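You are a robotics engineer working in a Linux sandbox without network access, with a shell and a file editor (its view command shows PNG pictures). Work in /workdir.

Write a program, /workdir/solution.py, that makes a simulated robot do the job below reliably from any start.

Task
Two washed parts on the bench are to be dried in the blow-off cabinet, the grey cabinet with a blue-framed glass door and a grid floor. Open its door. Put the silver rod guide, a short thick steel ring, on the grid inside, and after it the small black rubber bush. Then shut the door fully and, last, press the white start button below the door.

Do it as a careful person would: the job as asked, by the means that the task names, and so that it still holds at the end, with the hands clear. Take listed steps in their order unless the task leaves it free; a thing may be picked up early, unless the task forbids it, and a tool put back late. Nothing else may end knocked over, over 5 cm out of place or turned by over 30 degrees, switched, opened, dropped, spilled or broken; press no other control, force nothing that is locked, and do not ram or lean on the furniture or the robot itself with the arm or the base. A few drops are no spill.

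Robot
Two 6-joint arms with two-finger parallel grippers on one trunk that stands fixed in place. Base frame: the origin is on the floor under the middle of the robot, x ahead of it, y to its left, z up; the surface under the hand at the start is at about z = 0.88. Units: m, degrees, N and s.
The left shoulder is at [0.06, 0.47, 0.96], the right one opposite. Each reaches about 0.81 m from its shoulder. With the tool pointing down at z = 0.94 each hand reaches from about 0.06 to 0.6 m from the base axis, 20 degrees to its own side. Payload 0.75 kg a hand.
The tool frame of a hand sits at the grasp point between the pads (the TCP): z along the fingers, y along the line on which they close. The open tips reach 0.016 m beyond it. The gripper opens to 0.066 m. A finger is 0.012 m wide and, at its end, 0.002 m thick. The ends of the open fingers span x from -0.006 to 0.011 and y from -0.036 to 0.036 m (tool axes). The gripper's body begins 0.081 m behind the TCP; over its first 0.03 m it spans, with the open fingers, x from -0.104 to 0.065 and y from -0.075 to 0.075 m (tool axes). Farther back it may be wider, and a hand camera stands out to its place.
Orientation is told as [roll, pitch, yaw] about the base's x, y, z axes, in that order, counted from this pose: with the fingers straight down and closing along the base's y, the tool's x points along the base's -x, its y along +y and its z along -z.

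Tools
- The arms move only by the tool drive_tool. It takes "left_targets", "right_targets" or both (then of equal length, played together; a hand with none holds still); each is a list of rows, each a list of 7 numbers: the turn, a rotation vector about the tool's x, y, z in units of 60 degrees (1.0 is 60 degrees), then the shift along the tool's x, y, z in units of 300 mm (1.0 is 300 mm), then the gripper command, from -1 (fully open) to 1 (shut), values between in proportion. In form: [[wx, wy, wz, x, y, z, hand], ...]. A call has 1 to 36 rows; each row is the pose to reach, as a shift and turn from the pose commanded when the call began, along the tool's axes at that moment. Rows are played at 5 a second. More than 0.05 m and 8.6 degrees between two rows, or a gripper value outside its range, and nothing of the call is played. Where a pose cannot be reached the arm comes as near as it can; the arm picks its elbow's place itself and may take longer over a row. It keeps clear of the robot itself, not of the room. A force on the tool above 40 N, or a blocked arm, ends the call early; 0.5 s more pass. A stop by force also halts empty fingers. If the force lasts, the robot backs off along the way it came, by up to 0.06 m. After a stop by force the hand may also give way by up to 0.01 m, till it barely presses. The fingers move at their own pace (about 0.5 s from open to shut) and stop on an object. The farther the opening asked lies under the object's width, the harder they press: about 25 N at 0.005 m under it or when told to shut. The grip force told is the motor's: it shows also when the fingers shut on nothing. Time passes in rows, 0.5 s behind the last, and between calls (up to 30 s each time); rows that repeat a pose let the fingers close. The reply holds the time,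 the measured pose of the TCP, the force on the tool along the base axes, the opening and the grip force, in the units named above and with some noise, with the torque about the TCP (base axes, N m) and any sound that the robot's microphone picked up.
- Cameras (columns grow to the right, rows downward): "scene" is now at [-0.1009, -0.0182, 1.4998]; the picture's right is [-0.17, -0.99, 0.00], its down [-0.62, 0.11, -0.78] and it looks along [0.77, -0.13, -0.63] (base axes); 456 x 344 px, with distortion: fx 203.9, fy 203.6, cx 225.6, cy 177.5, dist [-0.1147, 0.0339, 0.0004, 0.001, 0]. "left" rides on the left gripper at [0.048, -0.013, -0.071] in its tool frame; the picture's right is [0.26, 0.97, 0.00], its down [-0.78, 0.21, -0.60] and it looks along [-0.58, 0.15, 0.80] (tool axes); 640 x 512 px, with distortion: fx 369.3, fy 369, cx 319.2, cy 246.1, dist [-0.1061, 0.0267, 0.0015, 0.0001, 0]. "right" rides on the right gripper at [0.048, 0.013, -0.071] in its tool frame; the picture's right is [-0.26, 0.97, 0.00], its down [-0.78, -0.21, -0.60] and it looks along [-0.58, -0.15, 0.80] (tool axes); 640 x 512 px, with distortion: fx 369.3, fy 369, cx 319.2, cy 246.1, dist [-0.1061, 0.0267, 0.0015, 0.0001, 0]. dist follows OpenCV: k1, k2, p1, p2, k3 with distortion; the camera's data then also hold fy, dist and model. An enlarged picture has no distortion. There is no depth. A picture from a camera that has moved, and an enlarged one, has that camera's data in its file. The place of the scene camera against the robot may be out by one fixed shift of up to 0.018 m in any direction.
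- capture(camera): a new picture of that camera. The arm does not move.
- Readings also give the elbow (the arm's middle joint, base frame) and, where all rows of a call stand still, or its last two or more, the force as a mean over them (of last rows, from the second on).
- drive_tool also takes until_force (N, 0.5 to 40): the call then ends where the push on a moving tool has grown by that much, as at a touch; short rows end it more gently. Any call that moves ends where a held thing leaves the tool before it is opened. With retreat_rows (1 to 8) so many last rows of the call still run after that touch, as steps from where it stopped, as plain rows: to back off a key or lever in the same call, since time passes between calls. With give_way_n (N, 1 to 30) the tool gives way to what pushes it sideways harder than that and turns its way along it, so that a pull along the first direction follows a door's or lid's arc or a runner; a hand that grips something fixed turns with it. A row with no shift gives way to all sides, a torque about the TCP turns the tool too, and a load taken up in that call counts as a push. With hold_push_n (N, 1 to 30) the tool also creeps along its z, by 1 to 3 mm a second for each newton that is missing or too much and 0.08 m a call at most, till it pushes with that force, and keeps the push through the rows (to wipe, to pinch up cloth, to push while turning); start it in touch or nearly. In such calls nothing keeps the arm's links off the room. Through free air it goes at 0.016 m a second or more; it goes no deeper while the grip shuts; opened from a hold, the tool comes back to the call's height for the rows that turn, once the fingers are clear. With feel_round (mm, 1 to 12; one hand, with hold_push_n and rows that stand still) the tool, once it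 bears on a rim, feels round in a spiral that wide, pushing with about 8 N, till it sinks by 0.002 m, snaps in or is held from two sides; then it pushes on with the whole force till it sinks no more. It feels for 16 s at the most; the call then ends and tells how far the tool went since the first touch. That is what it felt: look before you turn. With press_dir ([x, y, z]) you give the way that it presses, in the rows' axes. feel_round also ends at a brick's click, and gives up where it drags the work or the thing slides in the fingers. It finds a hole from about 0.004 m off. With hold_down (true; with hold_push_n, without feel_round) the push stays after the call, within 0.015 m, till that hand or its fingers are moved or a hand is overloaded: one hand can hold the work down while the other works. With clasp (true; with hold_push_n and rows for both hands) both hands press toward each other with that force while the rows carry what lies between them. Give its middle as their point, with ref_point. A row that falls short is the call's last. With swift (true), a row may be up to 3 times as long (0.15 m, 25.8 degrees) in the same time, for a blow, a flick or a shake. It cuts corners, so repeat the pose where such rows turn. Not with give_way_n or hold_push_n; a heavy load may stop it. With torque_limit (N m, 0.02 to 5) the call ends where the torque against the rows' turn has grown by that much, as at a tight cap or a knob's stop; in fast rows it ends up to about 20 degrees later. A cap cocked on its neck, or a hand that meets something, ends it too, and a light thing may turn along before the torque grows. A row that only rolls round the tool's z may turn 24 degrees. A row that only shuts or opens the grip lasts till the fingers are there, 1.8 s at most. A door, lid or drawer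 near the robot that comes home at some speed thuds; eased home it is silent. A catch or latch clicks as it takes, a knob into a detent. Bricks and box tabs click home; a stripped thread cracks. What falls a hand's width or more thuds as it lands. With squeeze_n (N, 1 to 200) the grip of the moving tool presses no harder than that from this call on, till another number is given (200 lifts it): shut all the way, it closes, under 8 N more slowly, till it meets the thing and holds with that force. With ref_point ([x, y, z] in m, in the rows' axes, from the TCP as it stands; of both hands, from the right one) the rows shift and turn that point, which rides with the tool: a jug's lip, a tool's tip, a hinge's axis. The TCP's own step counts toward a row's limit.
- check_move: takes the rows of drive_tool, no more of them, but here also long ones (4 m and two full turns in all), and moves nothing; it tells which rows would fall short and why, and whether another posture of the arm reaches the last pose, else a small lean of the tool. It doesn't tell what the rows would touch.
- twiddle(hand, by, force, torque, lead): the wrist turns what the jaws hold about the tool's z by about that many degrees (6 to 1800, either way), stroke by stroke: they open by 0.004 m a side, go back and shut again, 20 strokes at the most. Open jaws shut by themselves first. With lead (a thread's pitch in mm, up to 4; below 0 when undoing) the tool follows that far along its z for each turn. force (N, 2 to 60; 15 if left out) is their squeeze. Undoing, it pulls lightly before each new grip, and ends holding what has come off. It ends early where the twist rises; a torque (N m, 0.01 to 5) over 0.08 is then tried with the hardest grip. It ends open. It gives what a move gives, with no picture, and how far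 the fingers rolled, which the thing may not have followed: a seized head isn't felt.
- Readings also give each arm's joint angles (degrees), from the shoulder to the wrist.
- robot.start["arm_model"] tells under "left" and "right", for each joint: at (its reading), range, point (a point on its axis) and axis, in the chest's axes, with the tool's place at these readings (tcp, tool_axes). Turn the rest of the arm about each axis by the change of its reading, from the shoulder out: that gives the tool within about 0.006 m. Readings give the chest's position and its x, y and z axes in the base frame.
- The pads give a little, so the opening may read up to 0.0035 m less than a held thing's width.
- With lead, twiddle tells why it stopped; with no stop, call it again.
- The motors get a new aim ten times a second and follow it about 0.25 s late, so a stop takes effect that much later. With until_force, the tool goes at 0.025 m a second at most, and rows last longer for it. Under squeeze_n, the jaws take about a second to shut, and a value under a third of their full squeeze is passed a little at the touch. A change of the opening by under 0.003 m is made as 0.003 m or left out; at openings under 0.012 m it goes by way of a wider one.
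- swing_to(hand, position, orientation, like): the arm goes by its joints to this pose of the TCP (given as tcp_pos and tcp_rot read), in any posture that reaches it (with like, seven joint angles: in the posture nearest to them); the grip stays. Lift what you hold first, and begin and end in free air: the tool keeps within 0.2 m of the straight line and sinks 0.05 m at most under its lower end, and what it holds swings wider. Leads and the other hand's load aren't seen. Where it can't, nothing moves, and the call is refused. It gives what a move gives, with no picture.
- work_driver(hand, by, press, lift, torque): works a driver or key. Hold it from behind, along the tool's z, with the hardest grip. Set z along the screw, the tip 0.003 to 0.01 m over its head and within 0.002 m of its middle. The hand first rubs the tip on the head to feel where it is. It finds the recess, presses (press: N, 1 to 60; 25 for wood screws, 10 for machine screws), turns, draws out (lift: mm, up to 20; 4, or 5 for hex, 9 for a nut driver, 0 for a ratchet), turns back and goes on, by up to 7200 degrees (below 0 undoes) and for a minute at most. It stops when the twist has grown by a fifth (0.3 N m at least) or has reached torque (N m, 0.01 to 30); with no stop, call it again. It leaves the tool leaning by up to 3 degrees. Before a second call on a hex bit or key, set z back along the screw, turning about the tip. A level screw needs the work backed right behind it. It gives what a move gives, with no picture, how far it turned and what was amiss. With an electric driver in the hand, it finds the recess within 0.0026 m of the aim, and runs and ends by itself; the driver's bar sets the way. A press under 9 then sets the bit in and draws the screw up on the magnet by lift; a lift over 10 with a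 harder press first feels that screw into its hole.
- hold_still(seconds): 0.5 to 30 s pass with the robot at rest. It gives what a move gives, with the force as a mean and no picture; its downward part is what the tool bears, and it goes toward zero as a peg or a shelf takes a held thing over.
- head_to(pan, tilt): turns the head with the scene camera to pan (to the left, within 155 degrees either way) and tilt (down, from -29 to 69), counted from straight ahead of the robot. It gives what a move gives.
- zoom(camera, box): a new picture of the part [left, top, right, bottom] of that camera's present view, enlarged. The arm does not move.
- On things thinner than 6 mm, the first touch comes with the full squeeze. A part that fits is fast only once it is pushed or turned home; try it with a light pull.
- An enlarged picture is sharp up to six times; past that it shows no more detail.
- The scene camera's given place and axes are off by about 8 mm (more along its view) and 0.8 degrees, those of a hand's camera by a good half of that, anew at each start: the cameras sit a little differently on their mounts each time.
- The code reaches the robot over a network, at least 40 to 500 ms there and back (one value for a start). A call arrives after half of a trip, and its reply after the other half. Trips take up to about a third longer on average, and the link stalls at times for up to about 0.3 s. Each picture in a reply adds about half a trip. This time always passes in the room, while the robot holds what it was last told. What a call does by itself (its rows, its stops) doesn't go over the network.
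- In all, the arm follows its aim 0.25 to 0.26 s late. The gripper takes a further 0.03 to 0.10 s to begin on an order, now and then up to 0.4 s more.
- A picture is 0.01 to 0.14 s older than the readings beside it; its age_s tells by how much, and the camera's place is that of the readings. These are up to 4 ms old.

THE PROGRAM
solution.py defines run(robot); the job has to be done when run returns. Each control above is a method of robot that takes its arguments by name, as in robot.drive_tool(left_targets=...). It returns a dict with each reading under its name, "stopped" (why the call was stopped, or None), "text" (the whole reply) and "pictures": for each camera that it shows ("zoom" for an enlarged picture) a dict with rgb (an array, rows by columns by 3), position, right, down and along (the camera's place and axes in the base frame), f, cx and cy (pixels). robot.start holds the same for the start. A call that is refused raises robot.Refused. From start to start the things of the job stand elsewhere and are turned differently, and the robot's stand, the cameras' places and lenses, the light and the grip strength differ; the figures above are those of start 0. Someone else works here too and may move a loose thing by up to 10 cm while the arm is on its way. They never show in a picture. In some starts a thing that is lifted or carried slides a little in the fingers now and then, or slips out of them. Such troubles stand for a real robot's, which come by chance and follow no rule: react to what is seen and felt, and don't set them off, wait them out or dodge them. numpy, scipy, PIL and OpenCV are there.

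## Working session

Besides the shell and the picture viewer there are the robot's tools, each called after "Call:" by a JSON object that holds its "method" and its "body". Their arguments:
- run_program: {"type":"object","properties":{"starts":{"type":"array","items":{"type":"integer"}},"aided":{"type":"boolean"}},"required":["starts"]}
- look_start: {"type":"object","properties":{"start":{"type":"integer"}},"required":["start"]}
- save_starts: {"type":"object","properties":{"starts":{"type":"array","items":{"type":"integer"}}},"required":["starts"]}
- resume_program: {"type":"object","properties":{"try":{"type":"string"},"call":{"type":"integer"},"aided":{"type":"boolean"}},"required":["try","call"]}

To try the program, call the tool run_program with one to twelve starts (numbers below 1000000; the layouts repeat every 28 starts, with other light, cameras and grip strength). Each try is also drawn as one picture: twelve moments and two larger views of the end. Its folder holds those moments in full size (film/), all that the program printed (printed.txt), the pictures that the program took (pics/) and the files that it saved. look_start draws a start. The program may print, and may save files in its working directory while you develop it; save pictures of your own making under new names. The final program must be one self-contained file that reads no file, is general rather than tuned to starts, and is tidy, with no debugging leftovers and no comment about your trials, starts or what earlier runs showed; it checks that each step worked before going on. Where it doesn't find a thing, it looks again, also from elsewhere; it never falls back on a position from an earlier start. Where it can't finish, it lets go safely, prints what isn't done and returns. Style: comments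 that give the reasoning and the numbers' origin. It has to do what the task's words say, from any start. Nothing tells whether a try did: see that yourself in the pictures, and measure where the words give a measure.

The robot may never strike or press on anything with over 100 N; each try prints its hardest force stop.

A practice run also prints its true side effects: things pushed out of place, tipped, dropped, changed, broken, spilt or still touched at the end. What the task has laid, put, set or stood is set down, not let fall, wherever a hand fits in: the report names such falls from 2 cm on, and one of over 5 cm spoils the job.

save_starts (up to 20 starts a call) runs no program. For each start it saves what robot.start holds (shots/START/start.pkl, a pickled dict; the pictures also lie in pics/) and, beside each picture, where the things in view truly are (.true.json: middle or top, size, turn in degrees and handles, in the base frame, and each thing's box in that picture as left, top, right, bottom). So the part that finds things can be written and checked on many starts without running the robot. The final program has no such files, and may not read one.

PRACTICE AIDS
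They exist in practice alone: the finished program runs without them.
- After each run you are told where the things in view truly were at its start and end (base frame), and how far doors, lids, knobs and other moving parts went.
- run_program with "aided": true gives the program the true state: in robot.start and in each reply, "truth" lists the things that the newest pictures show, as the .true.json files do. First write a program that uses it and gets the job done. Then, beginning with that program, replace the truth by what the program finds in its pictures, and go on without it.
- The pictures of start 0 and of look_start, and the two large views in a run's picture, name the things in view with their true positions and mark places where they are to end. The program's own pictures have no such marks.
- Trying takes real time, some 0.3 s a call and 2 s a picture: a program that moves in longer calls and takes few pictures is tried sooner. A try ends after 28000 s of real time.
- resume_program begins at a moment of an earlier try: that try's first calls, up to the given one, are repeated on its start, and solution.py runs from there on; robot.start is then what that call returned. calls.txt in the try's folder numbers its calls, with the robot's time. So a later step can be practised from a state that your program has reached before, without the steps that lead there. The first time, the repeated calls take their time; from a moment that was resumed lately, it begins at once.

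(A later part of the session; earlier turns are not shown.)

View /workdir/pics/m0.png

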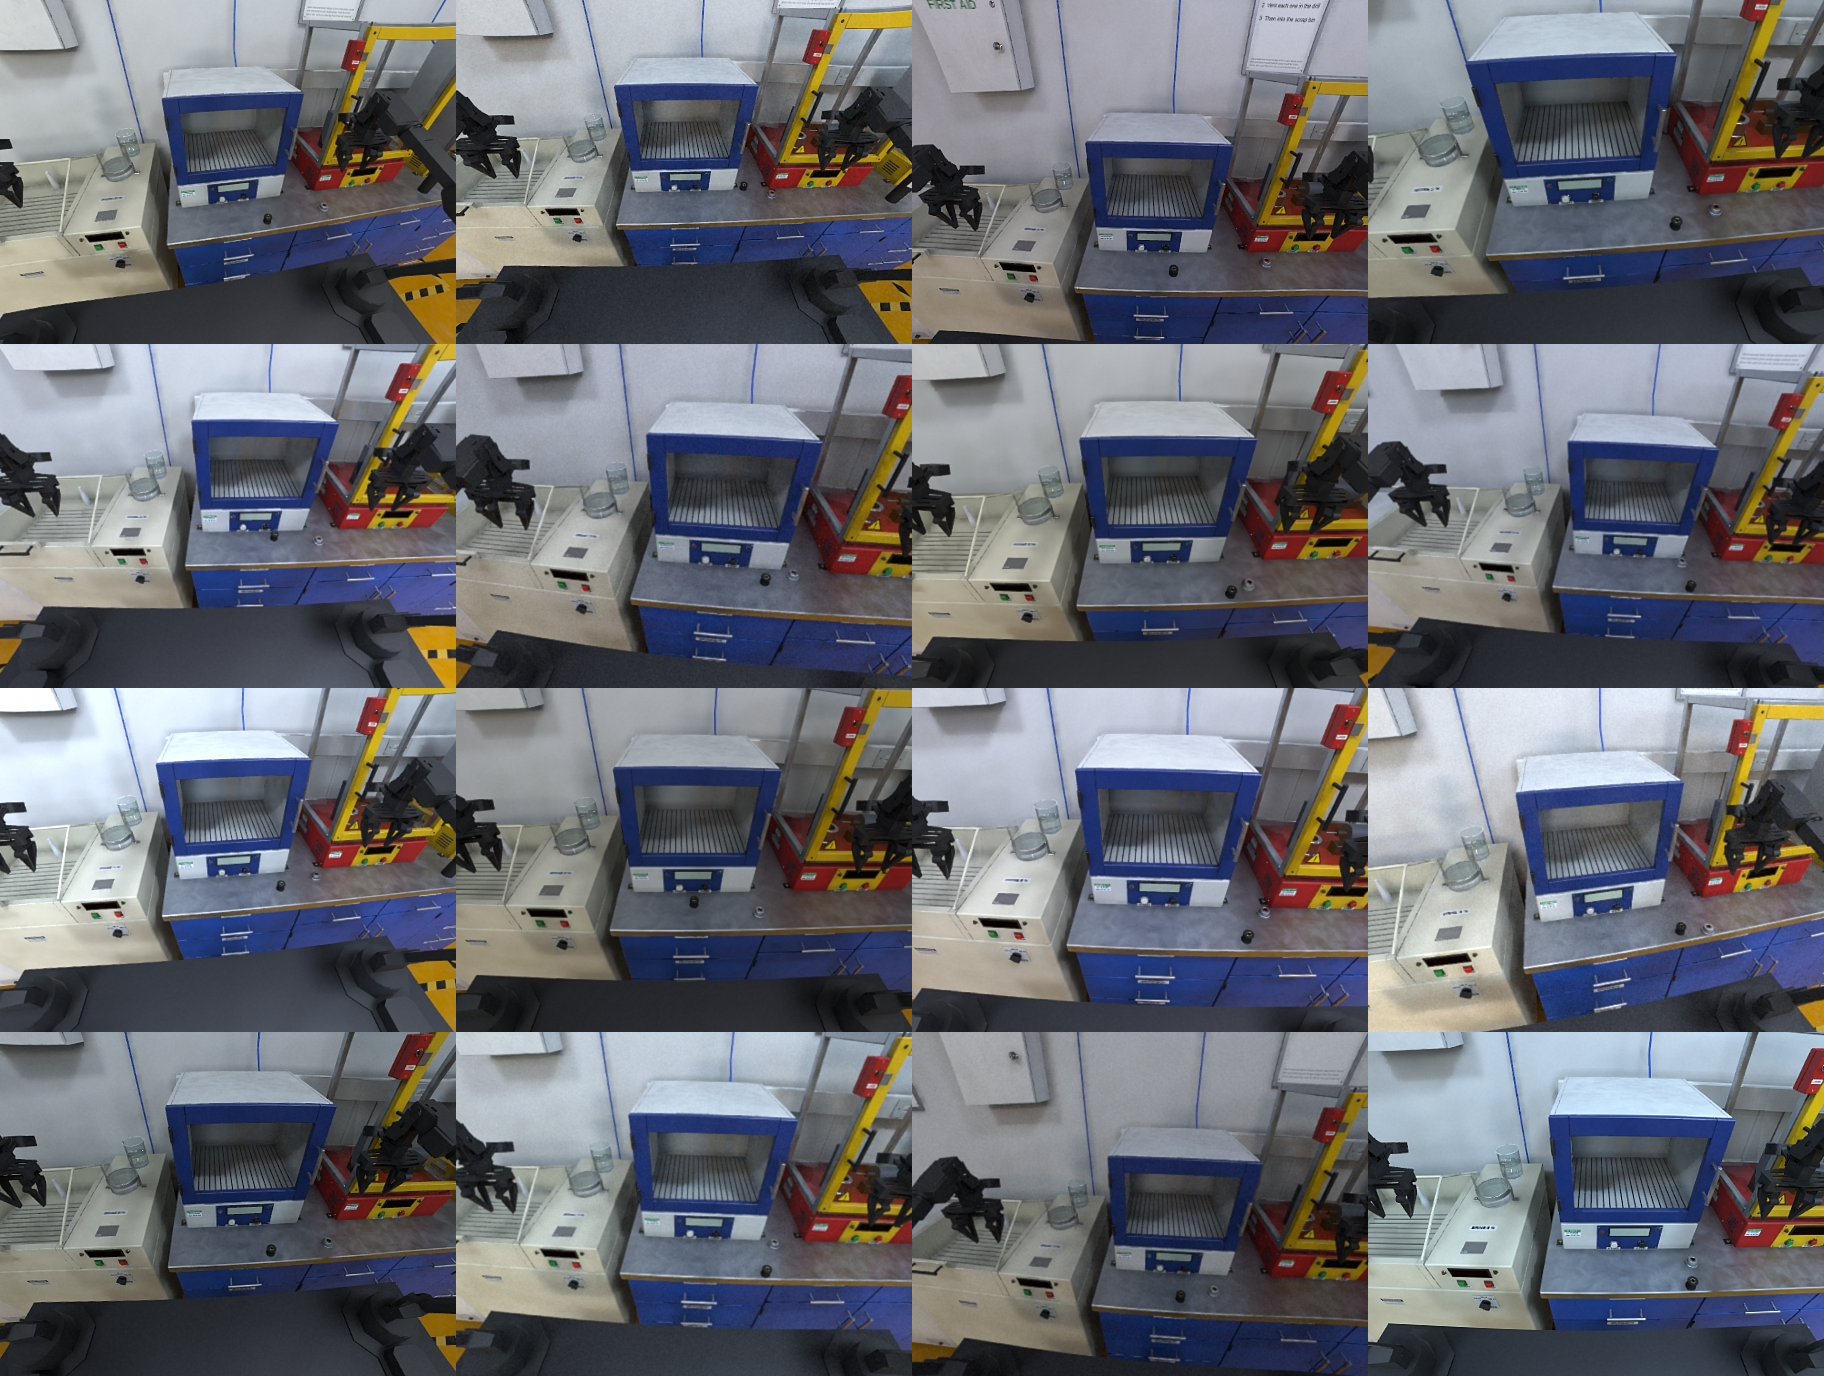

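View /workdir/pics/m1.png

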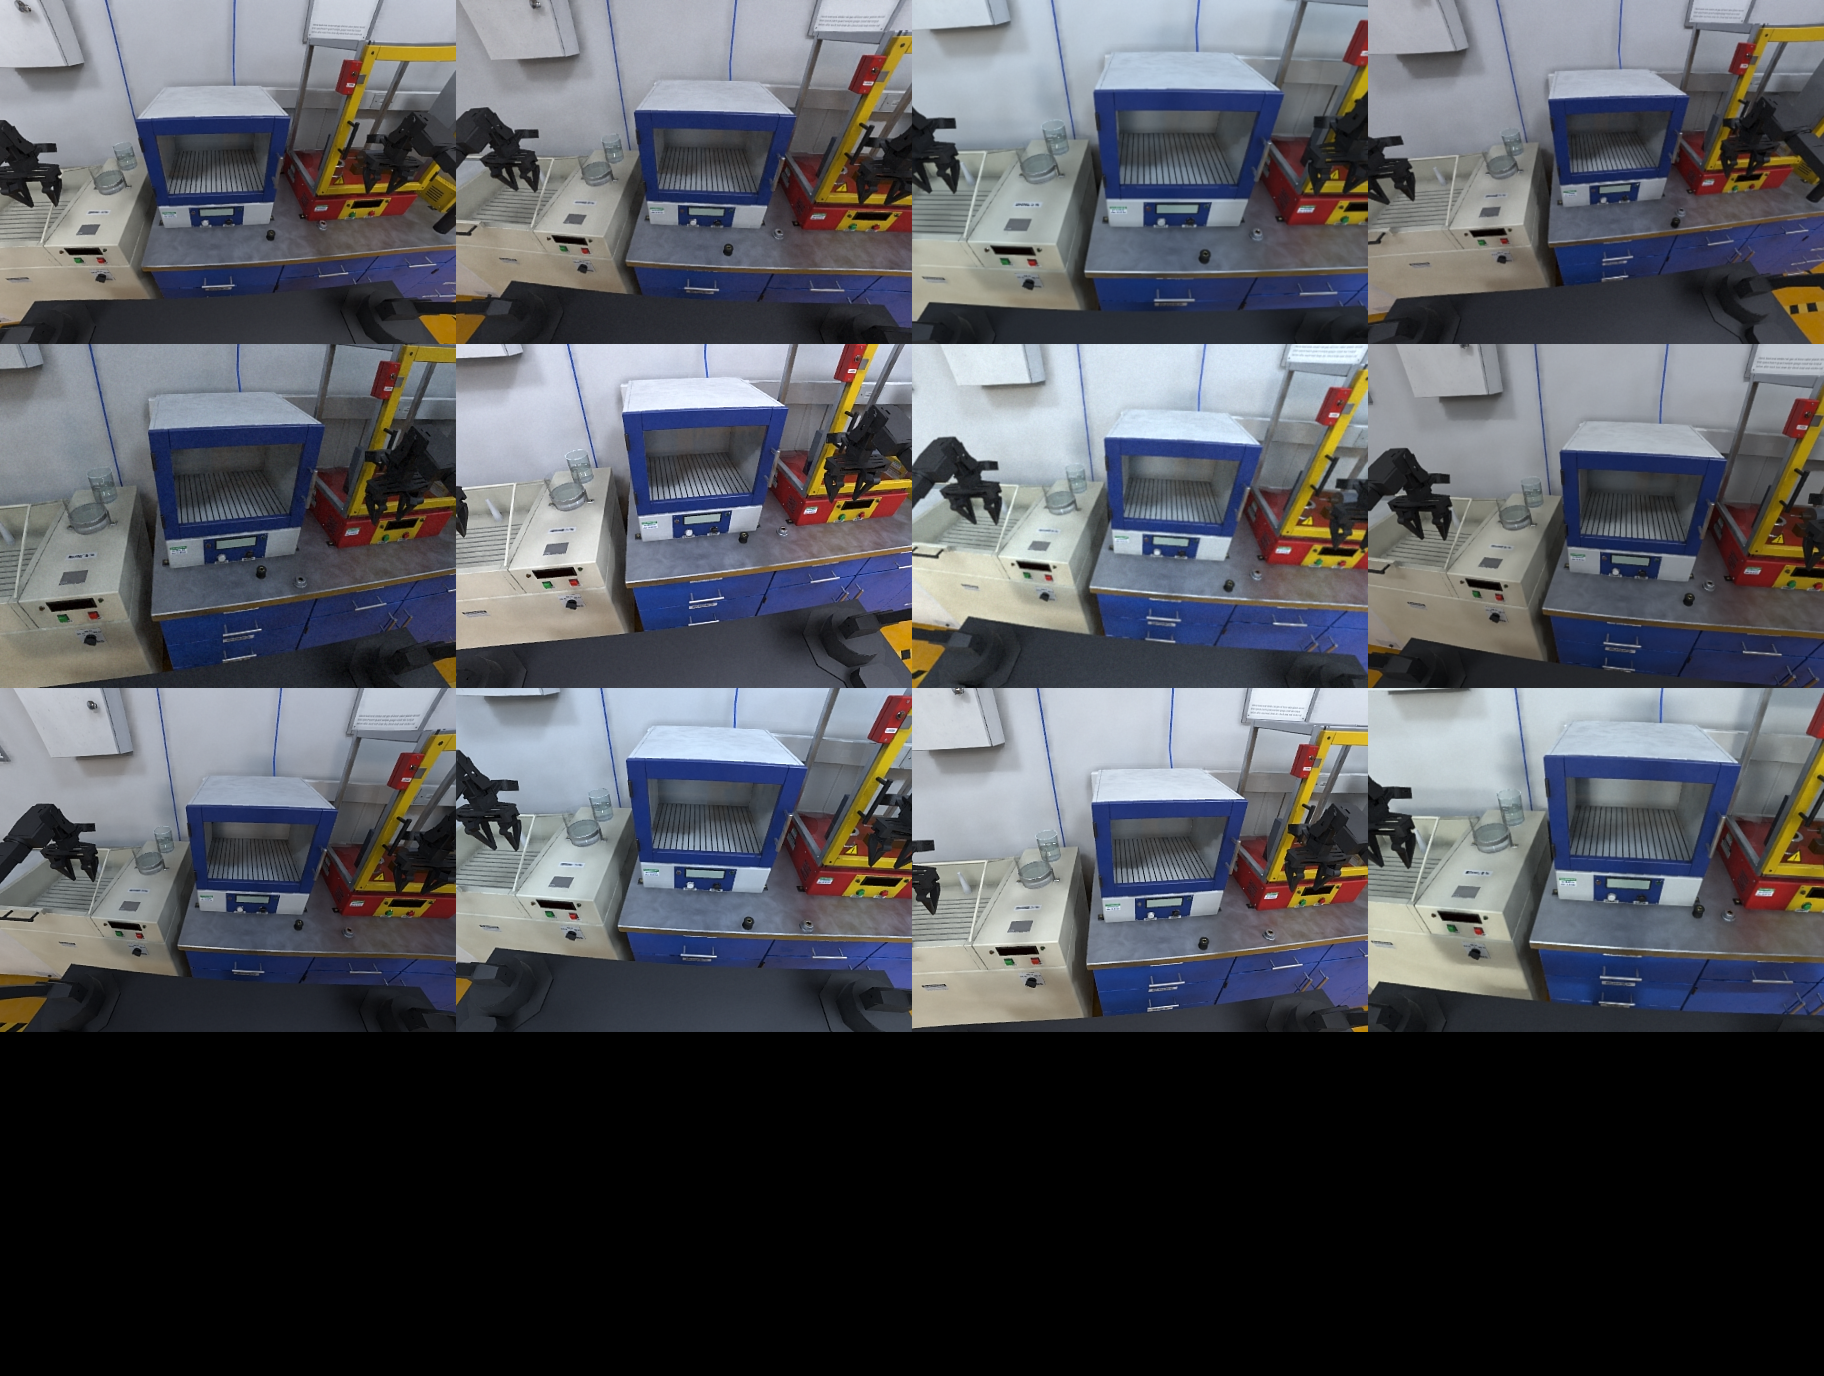

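```bash
cd /workdir; cat > solution.py <<'E'
import numpy as np
def show(r):
    print({k:v for k,v in r.items() if k not in('pictures','text','truth','arm_model')})
    print(r['text'])
    for c,p in r.get('pictures',{}).items(): print(c,{a:(b if a!='rgb' else b.shape) for a,b in p.items()})
def run(robot):
    show(robot.zoom(camera='scene',box=[110,40,330,230]))
    show(robot.zoom(camera='scene',box=[170,160,260,228]))
    show(robot.zoom(camera='scene',box=[250,100,340,168]))
    show(robot.zoom(camera='scene',box=[270,190,350,250]))
    show(robot.head_to(pan=-50,tilt=45))
    show(robot.head_to(pan=0,tilt=69))
    robot.capture(camera='scene')
    show(robot.head_to(pan=-55,tilt=30))
    robot.capture(camera='scene')
    show(robot.drive_tool(right_targets=[[0,0,0,0,0,-0.05,-1],[0,0,0,0,0,-0.1,-1]]))
    show(robot.check_move(right_targets=[[0,0,0,0,0,-0.05,-1],[0,0,0,0,0,-2,-1]]))
    show(robot.hold_still(seconds=0.5))
    show(robot.swing_to(hand='left',position=[0.3,0.3,1.3],orientation=[0,-60,-120]))
    robot.capture(camera='left')
    robot.head_to(pan=40,tilt=25)
    robot.capture(camera='scene')
E
```

```text
(no output)
```

Call:
{"method": "run_program", "body": {"starts": [3], "aided": true}}

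```text
start 3: the program ran to its end; ended at 16 s after 16 calls; force stops 0; side effects: none; picture: runs/003_start3/film.png
truly, at the start (base frame, m): blow-off cabinet door middle [0.433, -0.002, 1.162], turned to 0.0 degrees (shut 0.0, open 110.0); wet rod guide middle [0.362, -0.399, 0.891], turned 89.0 degrees; blow-off cabinet grid top [0.585, 0.0, 1.012], turned -90.0 degrees; test bush middle [0.318, -0.263, 0.895], turned -119.0 degrees; blow-off cabinet start button middle [0.418, 0.045, 0.915], slid to -0.0 (shut 0.0, open 0.004); venting drill guard door middle [0.434, -0.598, 1.264], turned to 0.0 degrees (shut 0.0, open 110.0); salt test coupon middle [0.395, 0.49, 0.921], turned -90.0 degrees; venting drill start button middle [0.418, -0.555, 0.915], slid to -0.0 (shut 0.0, open 0.004); venting drill stop button middle [0.418, -0.645, 0.915], slid to -0.0 (shut 0.0, open 0.004); salt spray chamber stop button middle [0.32, 0.445, 0.83], slid to -0.0 (shut 0.0, open 0.004); salt spray chamber start button middle [0.32, 0.535, 0.83], slid to -0.0 (shut 0.0, open 0.004); venting drill drill middle [0.595, -0.622, 1.08], turned to -0.0 degrees (shut 0.0, open 360.0); venting drill drill slide middle [0.595, -0.704, 1.077], slid to 0.0 (shut 0.0, open 0.036); air bench nuts drawer middle [0.476, -0.445, 0.747], slid to 0.0 (shut 0.0, open 0.352); salt spray chamber test time dial middle [0.311, 0.49, 0.71], turned to 0.0 degrees (shut 0.0, open 120.0)
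truly, at the end (base frame, m): blow-off cabinet door middle [0.433, -0.002, 1.162], turned to 0.0 degrees (shut 0.0, open 110.0); wet rod guide middle [0.362, -0.399, 0.891], turned 89.0 degrees; blow-off cabinet grid top [0.585, 0.0, 1.012], turned -90.0 degrees; test bush middle [0.318, -0.263, 0.895], turned -119.0 degrees; blow-off cabinet start button middle [0.418, 0.045, 0.915], slid to -0.0 (shut 0.0, open 0.004); venting drill guard door middle [0.434, -0.598, 1.264], turned to 0.0 degrees (shut 0.0, open 110.0); venting drill start button middle [0.418, -0.555, 0.915], slid to -0.0 (shut 0.0, open 0.004); venting drill stop button middle [0.418, -0.645, 0.915], slid to -0.0 (shut 0.0, open 0.004); venting drill drill middle [0.595, -0.622, 1.08], turned to -0.0 degrees (shut 0.0, open 360.0); venting drill drill slide middle [0.595, -0.704, 1.077], slid to 0.0 (shut 0.0, open 0.036); salt test coupon middle [0.395, 0.49, 0.921], turned -90.0 degrees
truly, parts that move: blow-off cabinet door turns from 0 (shut) to 110 (open) degrees: 0 at the start, 0 to 0 on the way, 0 at the end; blow-off cabinet start button slides from 0 (shut) to 4 (open) mm: -0 at the start, -0 to -0 on the way, -0 at the end; venting drill guard door turns from 0 (shut) to 110 (open) degrees: 0 at the start, 0 to 0 on the way, 0 at the end; venting drill start button slides from 0 (shut) to 4 (open) mm: -0 at the start, -0 to -0 on the way, -0 at the end; venting drill stop button slides from 0 (shut) to 4 (open) mm: -0 at the start, -0 to -0 on the way, -0 at the end; salt spray chamber stop button slides from 0 (shut) to 4 (open) mm: -0 at the start, -0 to -0 on the way, -0 at the end; salt spray chamber start button slides from 0 (shut) to 4 (open) mm: -0 at the start, -0 to -0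 on the way, -0 at the end; venting drill drill turns from 0 (shut) to 360 (open) degrees: -0 at the start, -0 to -0 on the way, -0 at the end
.47, 1.264], 'chest position': [0.0002, -0.0001, 0.9599], 'chest axes': [[1.0, 0.0, 0.0], [0.0, 1.0, 0.0], [0.0, 0.0, 1.0]], 'head pan, tilt': [-55.1, 30.1]}
time_s: 10.8
left_tcp_pos: [0.2998, 0.4705, 1.1578]
left_tcp_rot: [-0.1, 0.5, -0.1]
left_wrist_force: [0.3, -0.2, 0.0]
left_mean force: [-0.59, -0.15, -1.04]
left_moment: [0.01, -0.13, 0.02]
left_opening: 0.066
left_gripper_force: 0.1
left_joint angles: [-0.1, -19.3, 0.0, 90.8, 0.1, 109.0, -0.3]
left_elbow: [0.017, 0.4701, 1.263]
right_tcp_pos: [0.2991, -0.471, 1.1883]
right_tcp_rot: [-0.1, 0.1, -0.1]
right_wrist_force: [-9.6, 0.6, -12.2]
right_mean force: [-10.04, 1.07, -13.41]
right_moment: [-0.05, -0.35, -0.07]
right_opening: 0.066
right_gripper_force: 0.0
right_joint angles: [-0.2, -17.5, 0.0, 83.1, -0.1, 114.6, -0.1]
right_elbow: [0.0263, -0.47, 1.264]
chest position: [0.0002, -0.0001, 0.9599]
chest axes: [[1.0, 0.0, 0.0], [0.0, 1.0, 0.0], [0.0, 0.0, 1.0]]
head pan, tilt: [-55.1, 30.1]
{'stopped': None, 'time_s': 13.2, 'left_tcp_pos': [0.3015, 0.3007, 1.2961], 'left_tcp_rot': [-2.3, -59.9, -117.3], 'left_wrist_force': [-16.1, 0.4, -16.2], 'left_moment': [-0.01, -0.09, 0.35], 'left_opening': 0.066, 'left_gripper_force': 0.0, 'left_joint angles': [3.4, 0.4, 0.0, 62.5, 70.7, 124.9, -75.0], 'left_elbow': [0.1211, 0.4659, 1.2601], 'right_tcp_pos': [0.2993, -0.471, 1.1887], 'right_tcp_rot': [-0.1, 0.1, -0.1], 'right_wrist_force': [-8.4, 1.3, -10.6], 'right_moment': [-0.08, -0.28, -0.06], 'right_opening': 0.066, 'right_gripper_force': 0.0, 'right_joint angles': [-0.2, -17.5, 0.0, 83.0, -0.1, 114.6, -0.1], 'right_elbow': [0.027, -0.47, 1.2639], 'chest position': [0.0002, -0.0001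, 0.9599], 'chest axes': [[1.0, 0.0, 0.0], [0.0, 1.0, 0.0], [0.0, 0.0, 1.0]], 'head pan, tilt': [-55.1, 30.1]}
time_s: 13.2
left_tcp_pos: [0.3015, 0.3007, 1.2961]
left_tcp_rot: [-2.3, -59.9, -117.3]
left_wrist_force: [-16.1, 0.4, -16.2]
left_moment: [-0.01, -0.09, 0.35]
left_opening: 0.066
left_gripper_force: 0.0
left_joint angles: [3.4, 0.4, 0.0, 62.5, 70.7, 124.9, -75.0]
left_elbow: [0.1211, 0.4659, 1.2601]
right_tcp_pos: [0.2993, -0.471, 1.1887]
right_tcp_rot: [-0.1, 0.1, -0.1]
right_wrist_force: [-8.4, 1.3, -10.6]
right_moment: [-0.08, -0.28, -0.06]
right_opening: 0.066
right_gripper_force: 0.0
right_joint angles: [-0.2, -17.5, 0.0, 83.0, -0.1, 114.6, -0.1]
right_elbow: [0.027, -0.47, 1.2639]
chest position: [0.0002, -0.0001, 0.9599]
chest axes: [[1.0, 0.0, 0.0], [0.0, 1.0, 0.0], [0.0, 0.0, 1.0]]
head pan, tilt: [-55.1, 30.1]
```

```bash
cd /workdir/runs/003_start3; ls -R . | head -70; cat calls.txt; cut -c1-1500 printed.txt | grep -v "^left_\|^right_\|^chest" | head -60
```

```text
.:
calls.txt
film
film.png
pics
printed.txt
solution.py

./film:
00_0s.png
01_5s.png
02_5s.png
03_5s.png
04_5s.png
05_8s.png
06_8s.png
07_13s.png
08_13s.png
09_16s.png
10_16s.png
11_16s.png

./pics:
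000_left.json
000_left.png
000_right.json
000_right.png
000_scene.json
000_scene.png
001_zoom.json
001_zoom.png
002_zoom.json
002_zoom.png
003_zoom.json
003_zoom.png
004_zoom.json
004_zoom.png
008_scene.json
008_scene.png
010_scene.json
010_scene.png
016_left.json
016_left.png
018_scene.json
018_scene.png
1 0.2 s zoom
2 0.6 s zoom
3 1.0 s zoom
4 1.4 s zoom
5 3.3 s head_to
6 5.2 s head_to
7 5.5 s capture
8 7.5 s head_to
9 7.9 s capture
10 9.2 s drive_tool
11 9.5 s check_move
12 10.8 s hold_still
13 13.2 s swing_to
14 13.4 s capture
15 16.0 s head_to
16 16.2 s capture
{'stopped': None, '1.74 times; it has an f, cx and cy of its own': ''}
1.74 times; it has an f, cx and cy of its own
zoom {'position': array([-0.1052, -0.0091,  1.4901]), 'right': array([-0.0889, -0.996 ,  0.    ]), 'down': array([-0.6962,  0.0621, -0.7151]), 'along': array([ 0.7123, -0.0636, -0.699 ]), 'f': 455.0, 'cx': 239.0, 'cy': 252.8, 'age_s': 0.077, 'rgb': (347, 456, 3)}
{'stopped': None, '5.02 times; it has an f, cx and cy of its own': ''}
5.02 times; it has an f, cx and cy of its own
zoom {'position': array([-0.1052, -0.0091,  1.4901]), 'right': array([-0.0889, -0.996 ,  0.    ]), 'down': array([-0.6962,  0.0621, -0.7151]), 'along': array([ 0.7123, -0.0636, -0.699 ]), 'f': 1314.1, 'cx': 282.2, 'cy': 89.4, 'age_s': 0.088, 'rgb': (347, 456, 3)}
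{'stopped': None, '4.88 times; it has an f, cx and cy of its own': ''}
4.88 times; it has an f, cx and cy of its own
zoom {'position': array([-0.1052, -0.0091,  1.4901]), 'right': array([-0.0889, -0.996 ,  0.    ]), 'down': array([-0.6962,  0.0621, -0.7151]), 'along': array([ 0.7123, -0.0636, -0.699 ]), 'f': 1275.5, 'cx': -119.2, 'cy': 391.8, 'age_s': 0.088, 'rgb': (347, 456, 3)}
{'stopped': None, '5.43 times; it has an f, cx and cy of its own': ''}
5.43 times; it has an f, cx and cy of its own
zoom {'position': array([-0.1052, -0.0091,  1.4901]), 'right': array([-0.0889, -0.996 ,  0.    ]), 'down': array([-0.6962,  0.0621, -0.7151]), 'along': array([ 0.7123, -0.0636, -0.699 ]), 'f': 1421.5, 'cx': -242.3, 'cy': -64.6, 'age_s': 0.069, 'rgb': (347, 456, 3)}
{'stopped': None, 'time_s': 3.3, 'left_tcp_pos': [0.3, 0.4705, 1.1578], 'left_tcp_rot': [-0.1, 0.5, -0.1], 'left_wrist_force': [-0.2, -0.8, -1.1], 'left_moment': [0.04, -0.29, 0.0], 'left_opening': 0.066, 'left_gripper_force': 0.1, 'left_joint angles': [-0.1, -19.3, 0.0, 90.9, 0.1, 109.0, -0.2], 'left_elbow': [0.017, 0.4701, 1.263], 'right_tcp_pos': [0.3004, -0.4707, 1.1582], 'right_tcp_rot': [-0.1, 0.4, -0.1], 'right_wrist_force': [1.3, -0.6, 2.2], 'right_moment': [-0.04, 0.08, 0.04], 'right_opening': 0.066, 'right_gripper_force': 0.0, 'right_joint angles': [0.0, -19.2, 0.0, 90.8, -0.2, 108.9, -0.1], 'right_elbow': [0.017, -0.47, 1.2628], 'chest position': [0.0002, -0.0001, 0.9599], 'chest axes': [[1.0, 0.0, 0.0], [0.0, 1.0, 0.0], [0.0, 0.0, 1.0]], 'head pan, tilt': [-49.9, 45.1]}
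time_s: 3.3
head pan, tilt: [-49.9, 45.1]
{'stopped': None, 'time_s': 5.2, 'left_tcp_pos': [0.2999, 0.4705, 1.1578], 'left_tcp_rot': [-0.1, 0.5, -0.1], 'left_wrist_force': [-0.4, -0.2, -1.6], 'left_moment': [0.01, -0.23, 0.03], 'left_opening': 0.066, 'left_gripper_force': 0.1, 'left_joint angles': [-0.1, -19.3, 0.0, 90.8, 0.1, 109.0, -0.3], 'left_elbow': [0.017, 0.4701, 1.263], 'right_tcp_pos': [0.3004, -0.4707, 1.1581], 'right_tcp_rot': [-0.1, 0.4, -0.1], 'right_wrist_force': [1.2, -0.5, 1.2], 'right_moment': [-0.04, 0.08, 0.01], 'right_opening': 0.066, 'right_gripper_force': 0.0, 'right_joint angles': [0.0, -19.2, 0.0, 90.8, -0.1, 108.9, -0.1], 'right_elbow': [0.017, -0.47, 1.2628], 'chest position': [0.0002, -0.0001, 0.9599], 'chest axes': [[1.0, 0.0, 0.0], [0.0, 1.0, 0.0], [0.0, 0.0, 1.0]], 'head pan, tilt': [0.0, 68.8]}
time_s: 5.2
head pan, tilt: [0.0, 68.8]
{'stopped': None, 'time_s': 7.5, 'left_tcp_pos': [0.2999, 0.4705, 1.1578], 'left_tcp_rot': [-0.1, 0.5, -0.1], 'left_wrist_force': [-0.6, -1.0, -0.6], 'left_moment': [0.03, -0.19, 0.04], 'left_opening': 0.066, 'left_gripper_force': 0.1, 'left_joint angles': [-0.1, -19.3, 0.0, 90.8, 0.1, 109.0, -0.3], 'left_elbow': [0.017, 0.4701, 1.263], 'right_tcp_pos': [0.3004, -0.4706, 1.1581], 'right_tcp_rot': [-0.1, 0.4, -0.1], 'right_wrist_force': [0.5, 0.5, 1.5], 'right_moment': [-0.09, 0.09, 0.01], 'right_opening': 0.066, 'right_gripper_force': 0.1, 'right_joint angles': [0.0, -19.2, 0.0, 90.8, -0.1, 108.9, -0.1], 'right_elbow': [0.017, -0.47, 1.2628], 'chest position': [0.0002, -0.0001, 0.9599], 'chest axes': [[1.0, 0.0, 0.0], [0.0, 1.0, 0.0], [0.0, 0.0, 1.0]], 'head pan, tilt': [-55.0, 30.1]}
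time_s: 7.5
head pan, tilt: [-55.0, 30.1]
{'stopped': None, 'time_s': 9.2, 'left_tcp_pos': [0.2999, 0.4705, 1.1578], 'left_tcp_rot': [-0.1, 0.5, -0.1], 'left_wrist_force': [-0.1, -0.8, -1.1], 'left_moment': [0.01, -0.2, 0.0], 'left_opening': 0.066, 'left_gripper_force': 0.1, 'left_joint angles': [-0.1, -19.3, 0.0, 90.8, 0.1, 109.0, -0.3], 'left_elbow': [0.017, 0.4701, 1.263], 'right_tcp_pos': [0.2989, -0.471, 1.1872], 'right_tcp_rot': [-0.1, 0.2, -0.1], 'right_wrist_force': [-11.1, 1.6, -14.0], 'right_moment': [-0.04, -0.3, -0.05], 'right_opening': 0.066, 'right_gripper_force': 0.0, 'right_joint angles': [-0.1, -17.6, 0.0, 83.4, -0.1, 114.4, -0.1], 'right_elbow': [0.0263, -0.47, 1.264], "right joints allow a turn about the tool's z of": [170.0, -170.0], 'chest position': [0.0002, -0.0001, 0.9599], 'chest axes': [[1.0, 0.0, 0.0], [0.0, 1.0, 0.0], [0.0, 0.0, 1.0]], 'head pan, tilt': [-55.1, 30.1]}
time_s: 9.2
right joints allow a turn about the tool's z of: [170.0, -170.0]
head pan, tilt: [-55.1, 30.1]
{'stopped': None, 'right hand would fall short': 'row 2 (row 2: joint 5 at its end (1 is at the shoulder); short by 0.548 m and 0.0 degrees; no clear posture reaches the last pose from here)'}
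right hand would fall short: row 2 (row 2: joint 5 at its end (1 is at the shoulder); short by 0.548 m and 0.0 degrees; no clear posture reaches the last pose from here)
{'stopped': None, 'time_s': 10.8, 'left_tcp_pos': [0.2998, 0.4705, 1.1578], 'left_tcp_rot': [-0.1, 0.5, -0.1], 'left_wrist_force': [0.3, -0.2, 0.0], 'left_mean force': [-0.59, -0.15, -1.04], 'left_moment': [0.01, -0.13, 0.02], 'left_opening': 0.066, 'left_gripper_force': 0.1, 'left_joint angles': [-0.1, -19.3, 0.0, 90.8, 0.1, 109.0, -0.3], 'left_elbow': [0.017, 0.4701, 1.263], 'right_tcp_pos': [0.2991, -0.471, 1.1883], 'right_tcp_rot': [-0.1, 0.1, -0.1], 'right_wrist_force': [-9.6, 0.6, -12.2], 'right_mean force': [-10.04, 1.07, -13.41], 'right_moment': [-0.05, -0.35, -0.07], 'right_opening': 0.066, 'right_gripper_force': 0.0, 'right_joint angles': [-0.2, -17.5, 0.0, 83.1, -0.1, 114.6, -0.1], 'right_elbow': [0.0263, -0.47, 1.264], 'chest position': [0.0002, -0.0001, 0.9599], 'chest axes': [[1.0, 0.0, 0.0], [0.0, 1.0, 0.0], [0.0, 0.0, 1.0]], 'head pan, tilt': [-55.1, 30.1]}
time_s: 10.8
head pan, tilt: [-55.1, 30.1]
{'stopped': None, 'time_s': 13.2, 'left_tcp_pos': [0.3015, 0.3007, 1.2961], 'left_tcp_rot': [-2.3, -59.9, -117.3], 'left_wrist_force': [-16.1, 0.4, -16.2], 'left_moment': [-0.01, -0.09, 0.35], 'left_opening': 0.066, 'left_gripper_force': 0.0, 'left_joint angles': [3.4, 0.4, 0.0, 62.5, 70.7, 124.9, -75.0], 'left_elbow': [0.1211, 0.4659, 1.2601], 'right_tcp_pos': [0.2993, -0.471, 1.1887], 'right_tcp_rot': [-0.1, 0.1, -0.1], 'right_wrist_force': [-8.4, 1.3, -10.6], 'right_moment': [-0.08, -0.28, -0.06], 'right_opening': 0.066, 'right_gripper_force': 0.0, 'right_joint angles': [-0.2, -17.5, 0.0, 83.0, -0.1, 114.6, -0.1], 'right_elbow': [0.027, -0.47, 1.2639], 'chest position': [0.0002, -0.0001, 0.9599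], 'chest axes': [[1.0, 0.0, 0.0], [0.0, 1.0, 0.0], [0.0, 0.0, 1.0]], 'head pan, tilt': [-55.1, 30.1]}
time_s: 13.2
head pan, tilt: [-55.1, 30.1]
```

View /workdir/runs/003_start3/film.png

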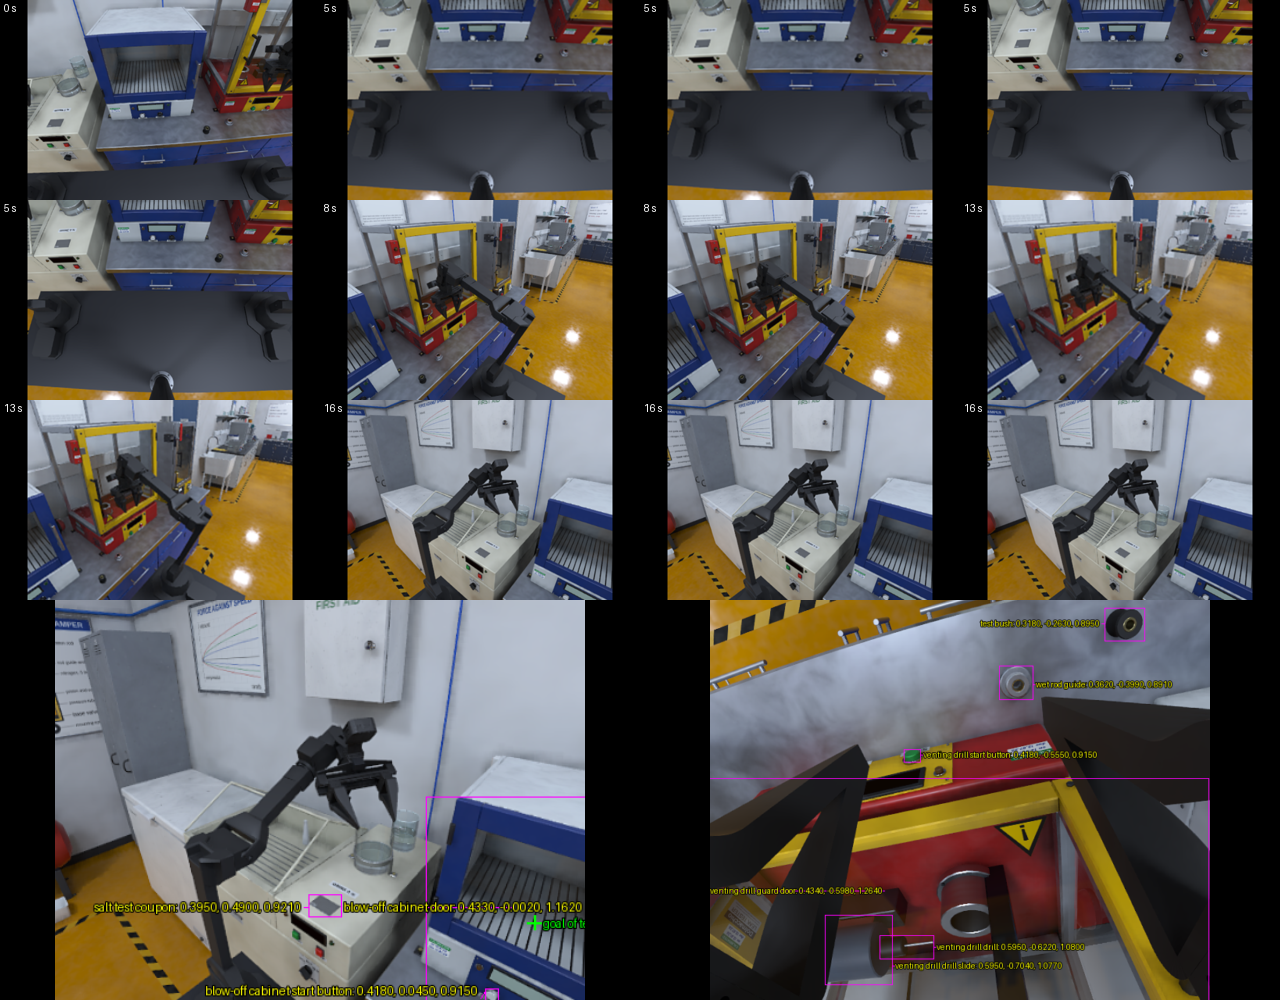

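```bash
cd /workdir; cat > mont.py <<'E'
import sys
from PIL import Image, ImageDraw
out=sys.argv[1]; cols=int(sys.argv[2]); sc=float(sys.argv[3]); fs=sys.argv[4:]
ims=[Image.open(f).convert('RGB') for f in fs]
ims=[i.resize((int(i.width*sc),int(i.height*sc)),Image.LANCZOS) for i in ims]
w=max(i.width for i in ims);h=max(i.height for i in ims)
W=Image.new('RGB',(w*cols,h*((len(ims)+cols-1)//cols)))
for k,i in enumerate(ims):
    W.paste(i,((k%cols)*w,(k//cols)*h)); ImageDraw.Draw(W).text(((k%cols)*w+3,(k//cols)*h+3),'/'.join(fs[k].split('/')[-3:]).replace('pics/',''),fill=(255,255,0))
W.save(out)
E
cd runs/003_start3/pics; python3 /workdir/mont.py /workdir/pics/a.png 2 2 001_zoom.png 002_zoom.png 003_zoom.png 004_zoom.png;  python3 /workdir/mont.py /workdir/pics/b.png 2 1.6 008_scene.png 010_scene.png 016_left.png 018_scene.png
```

```text
(no output)
```

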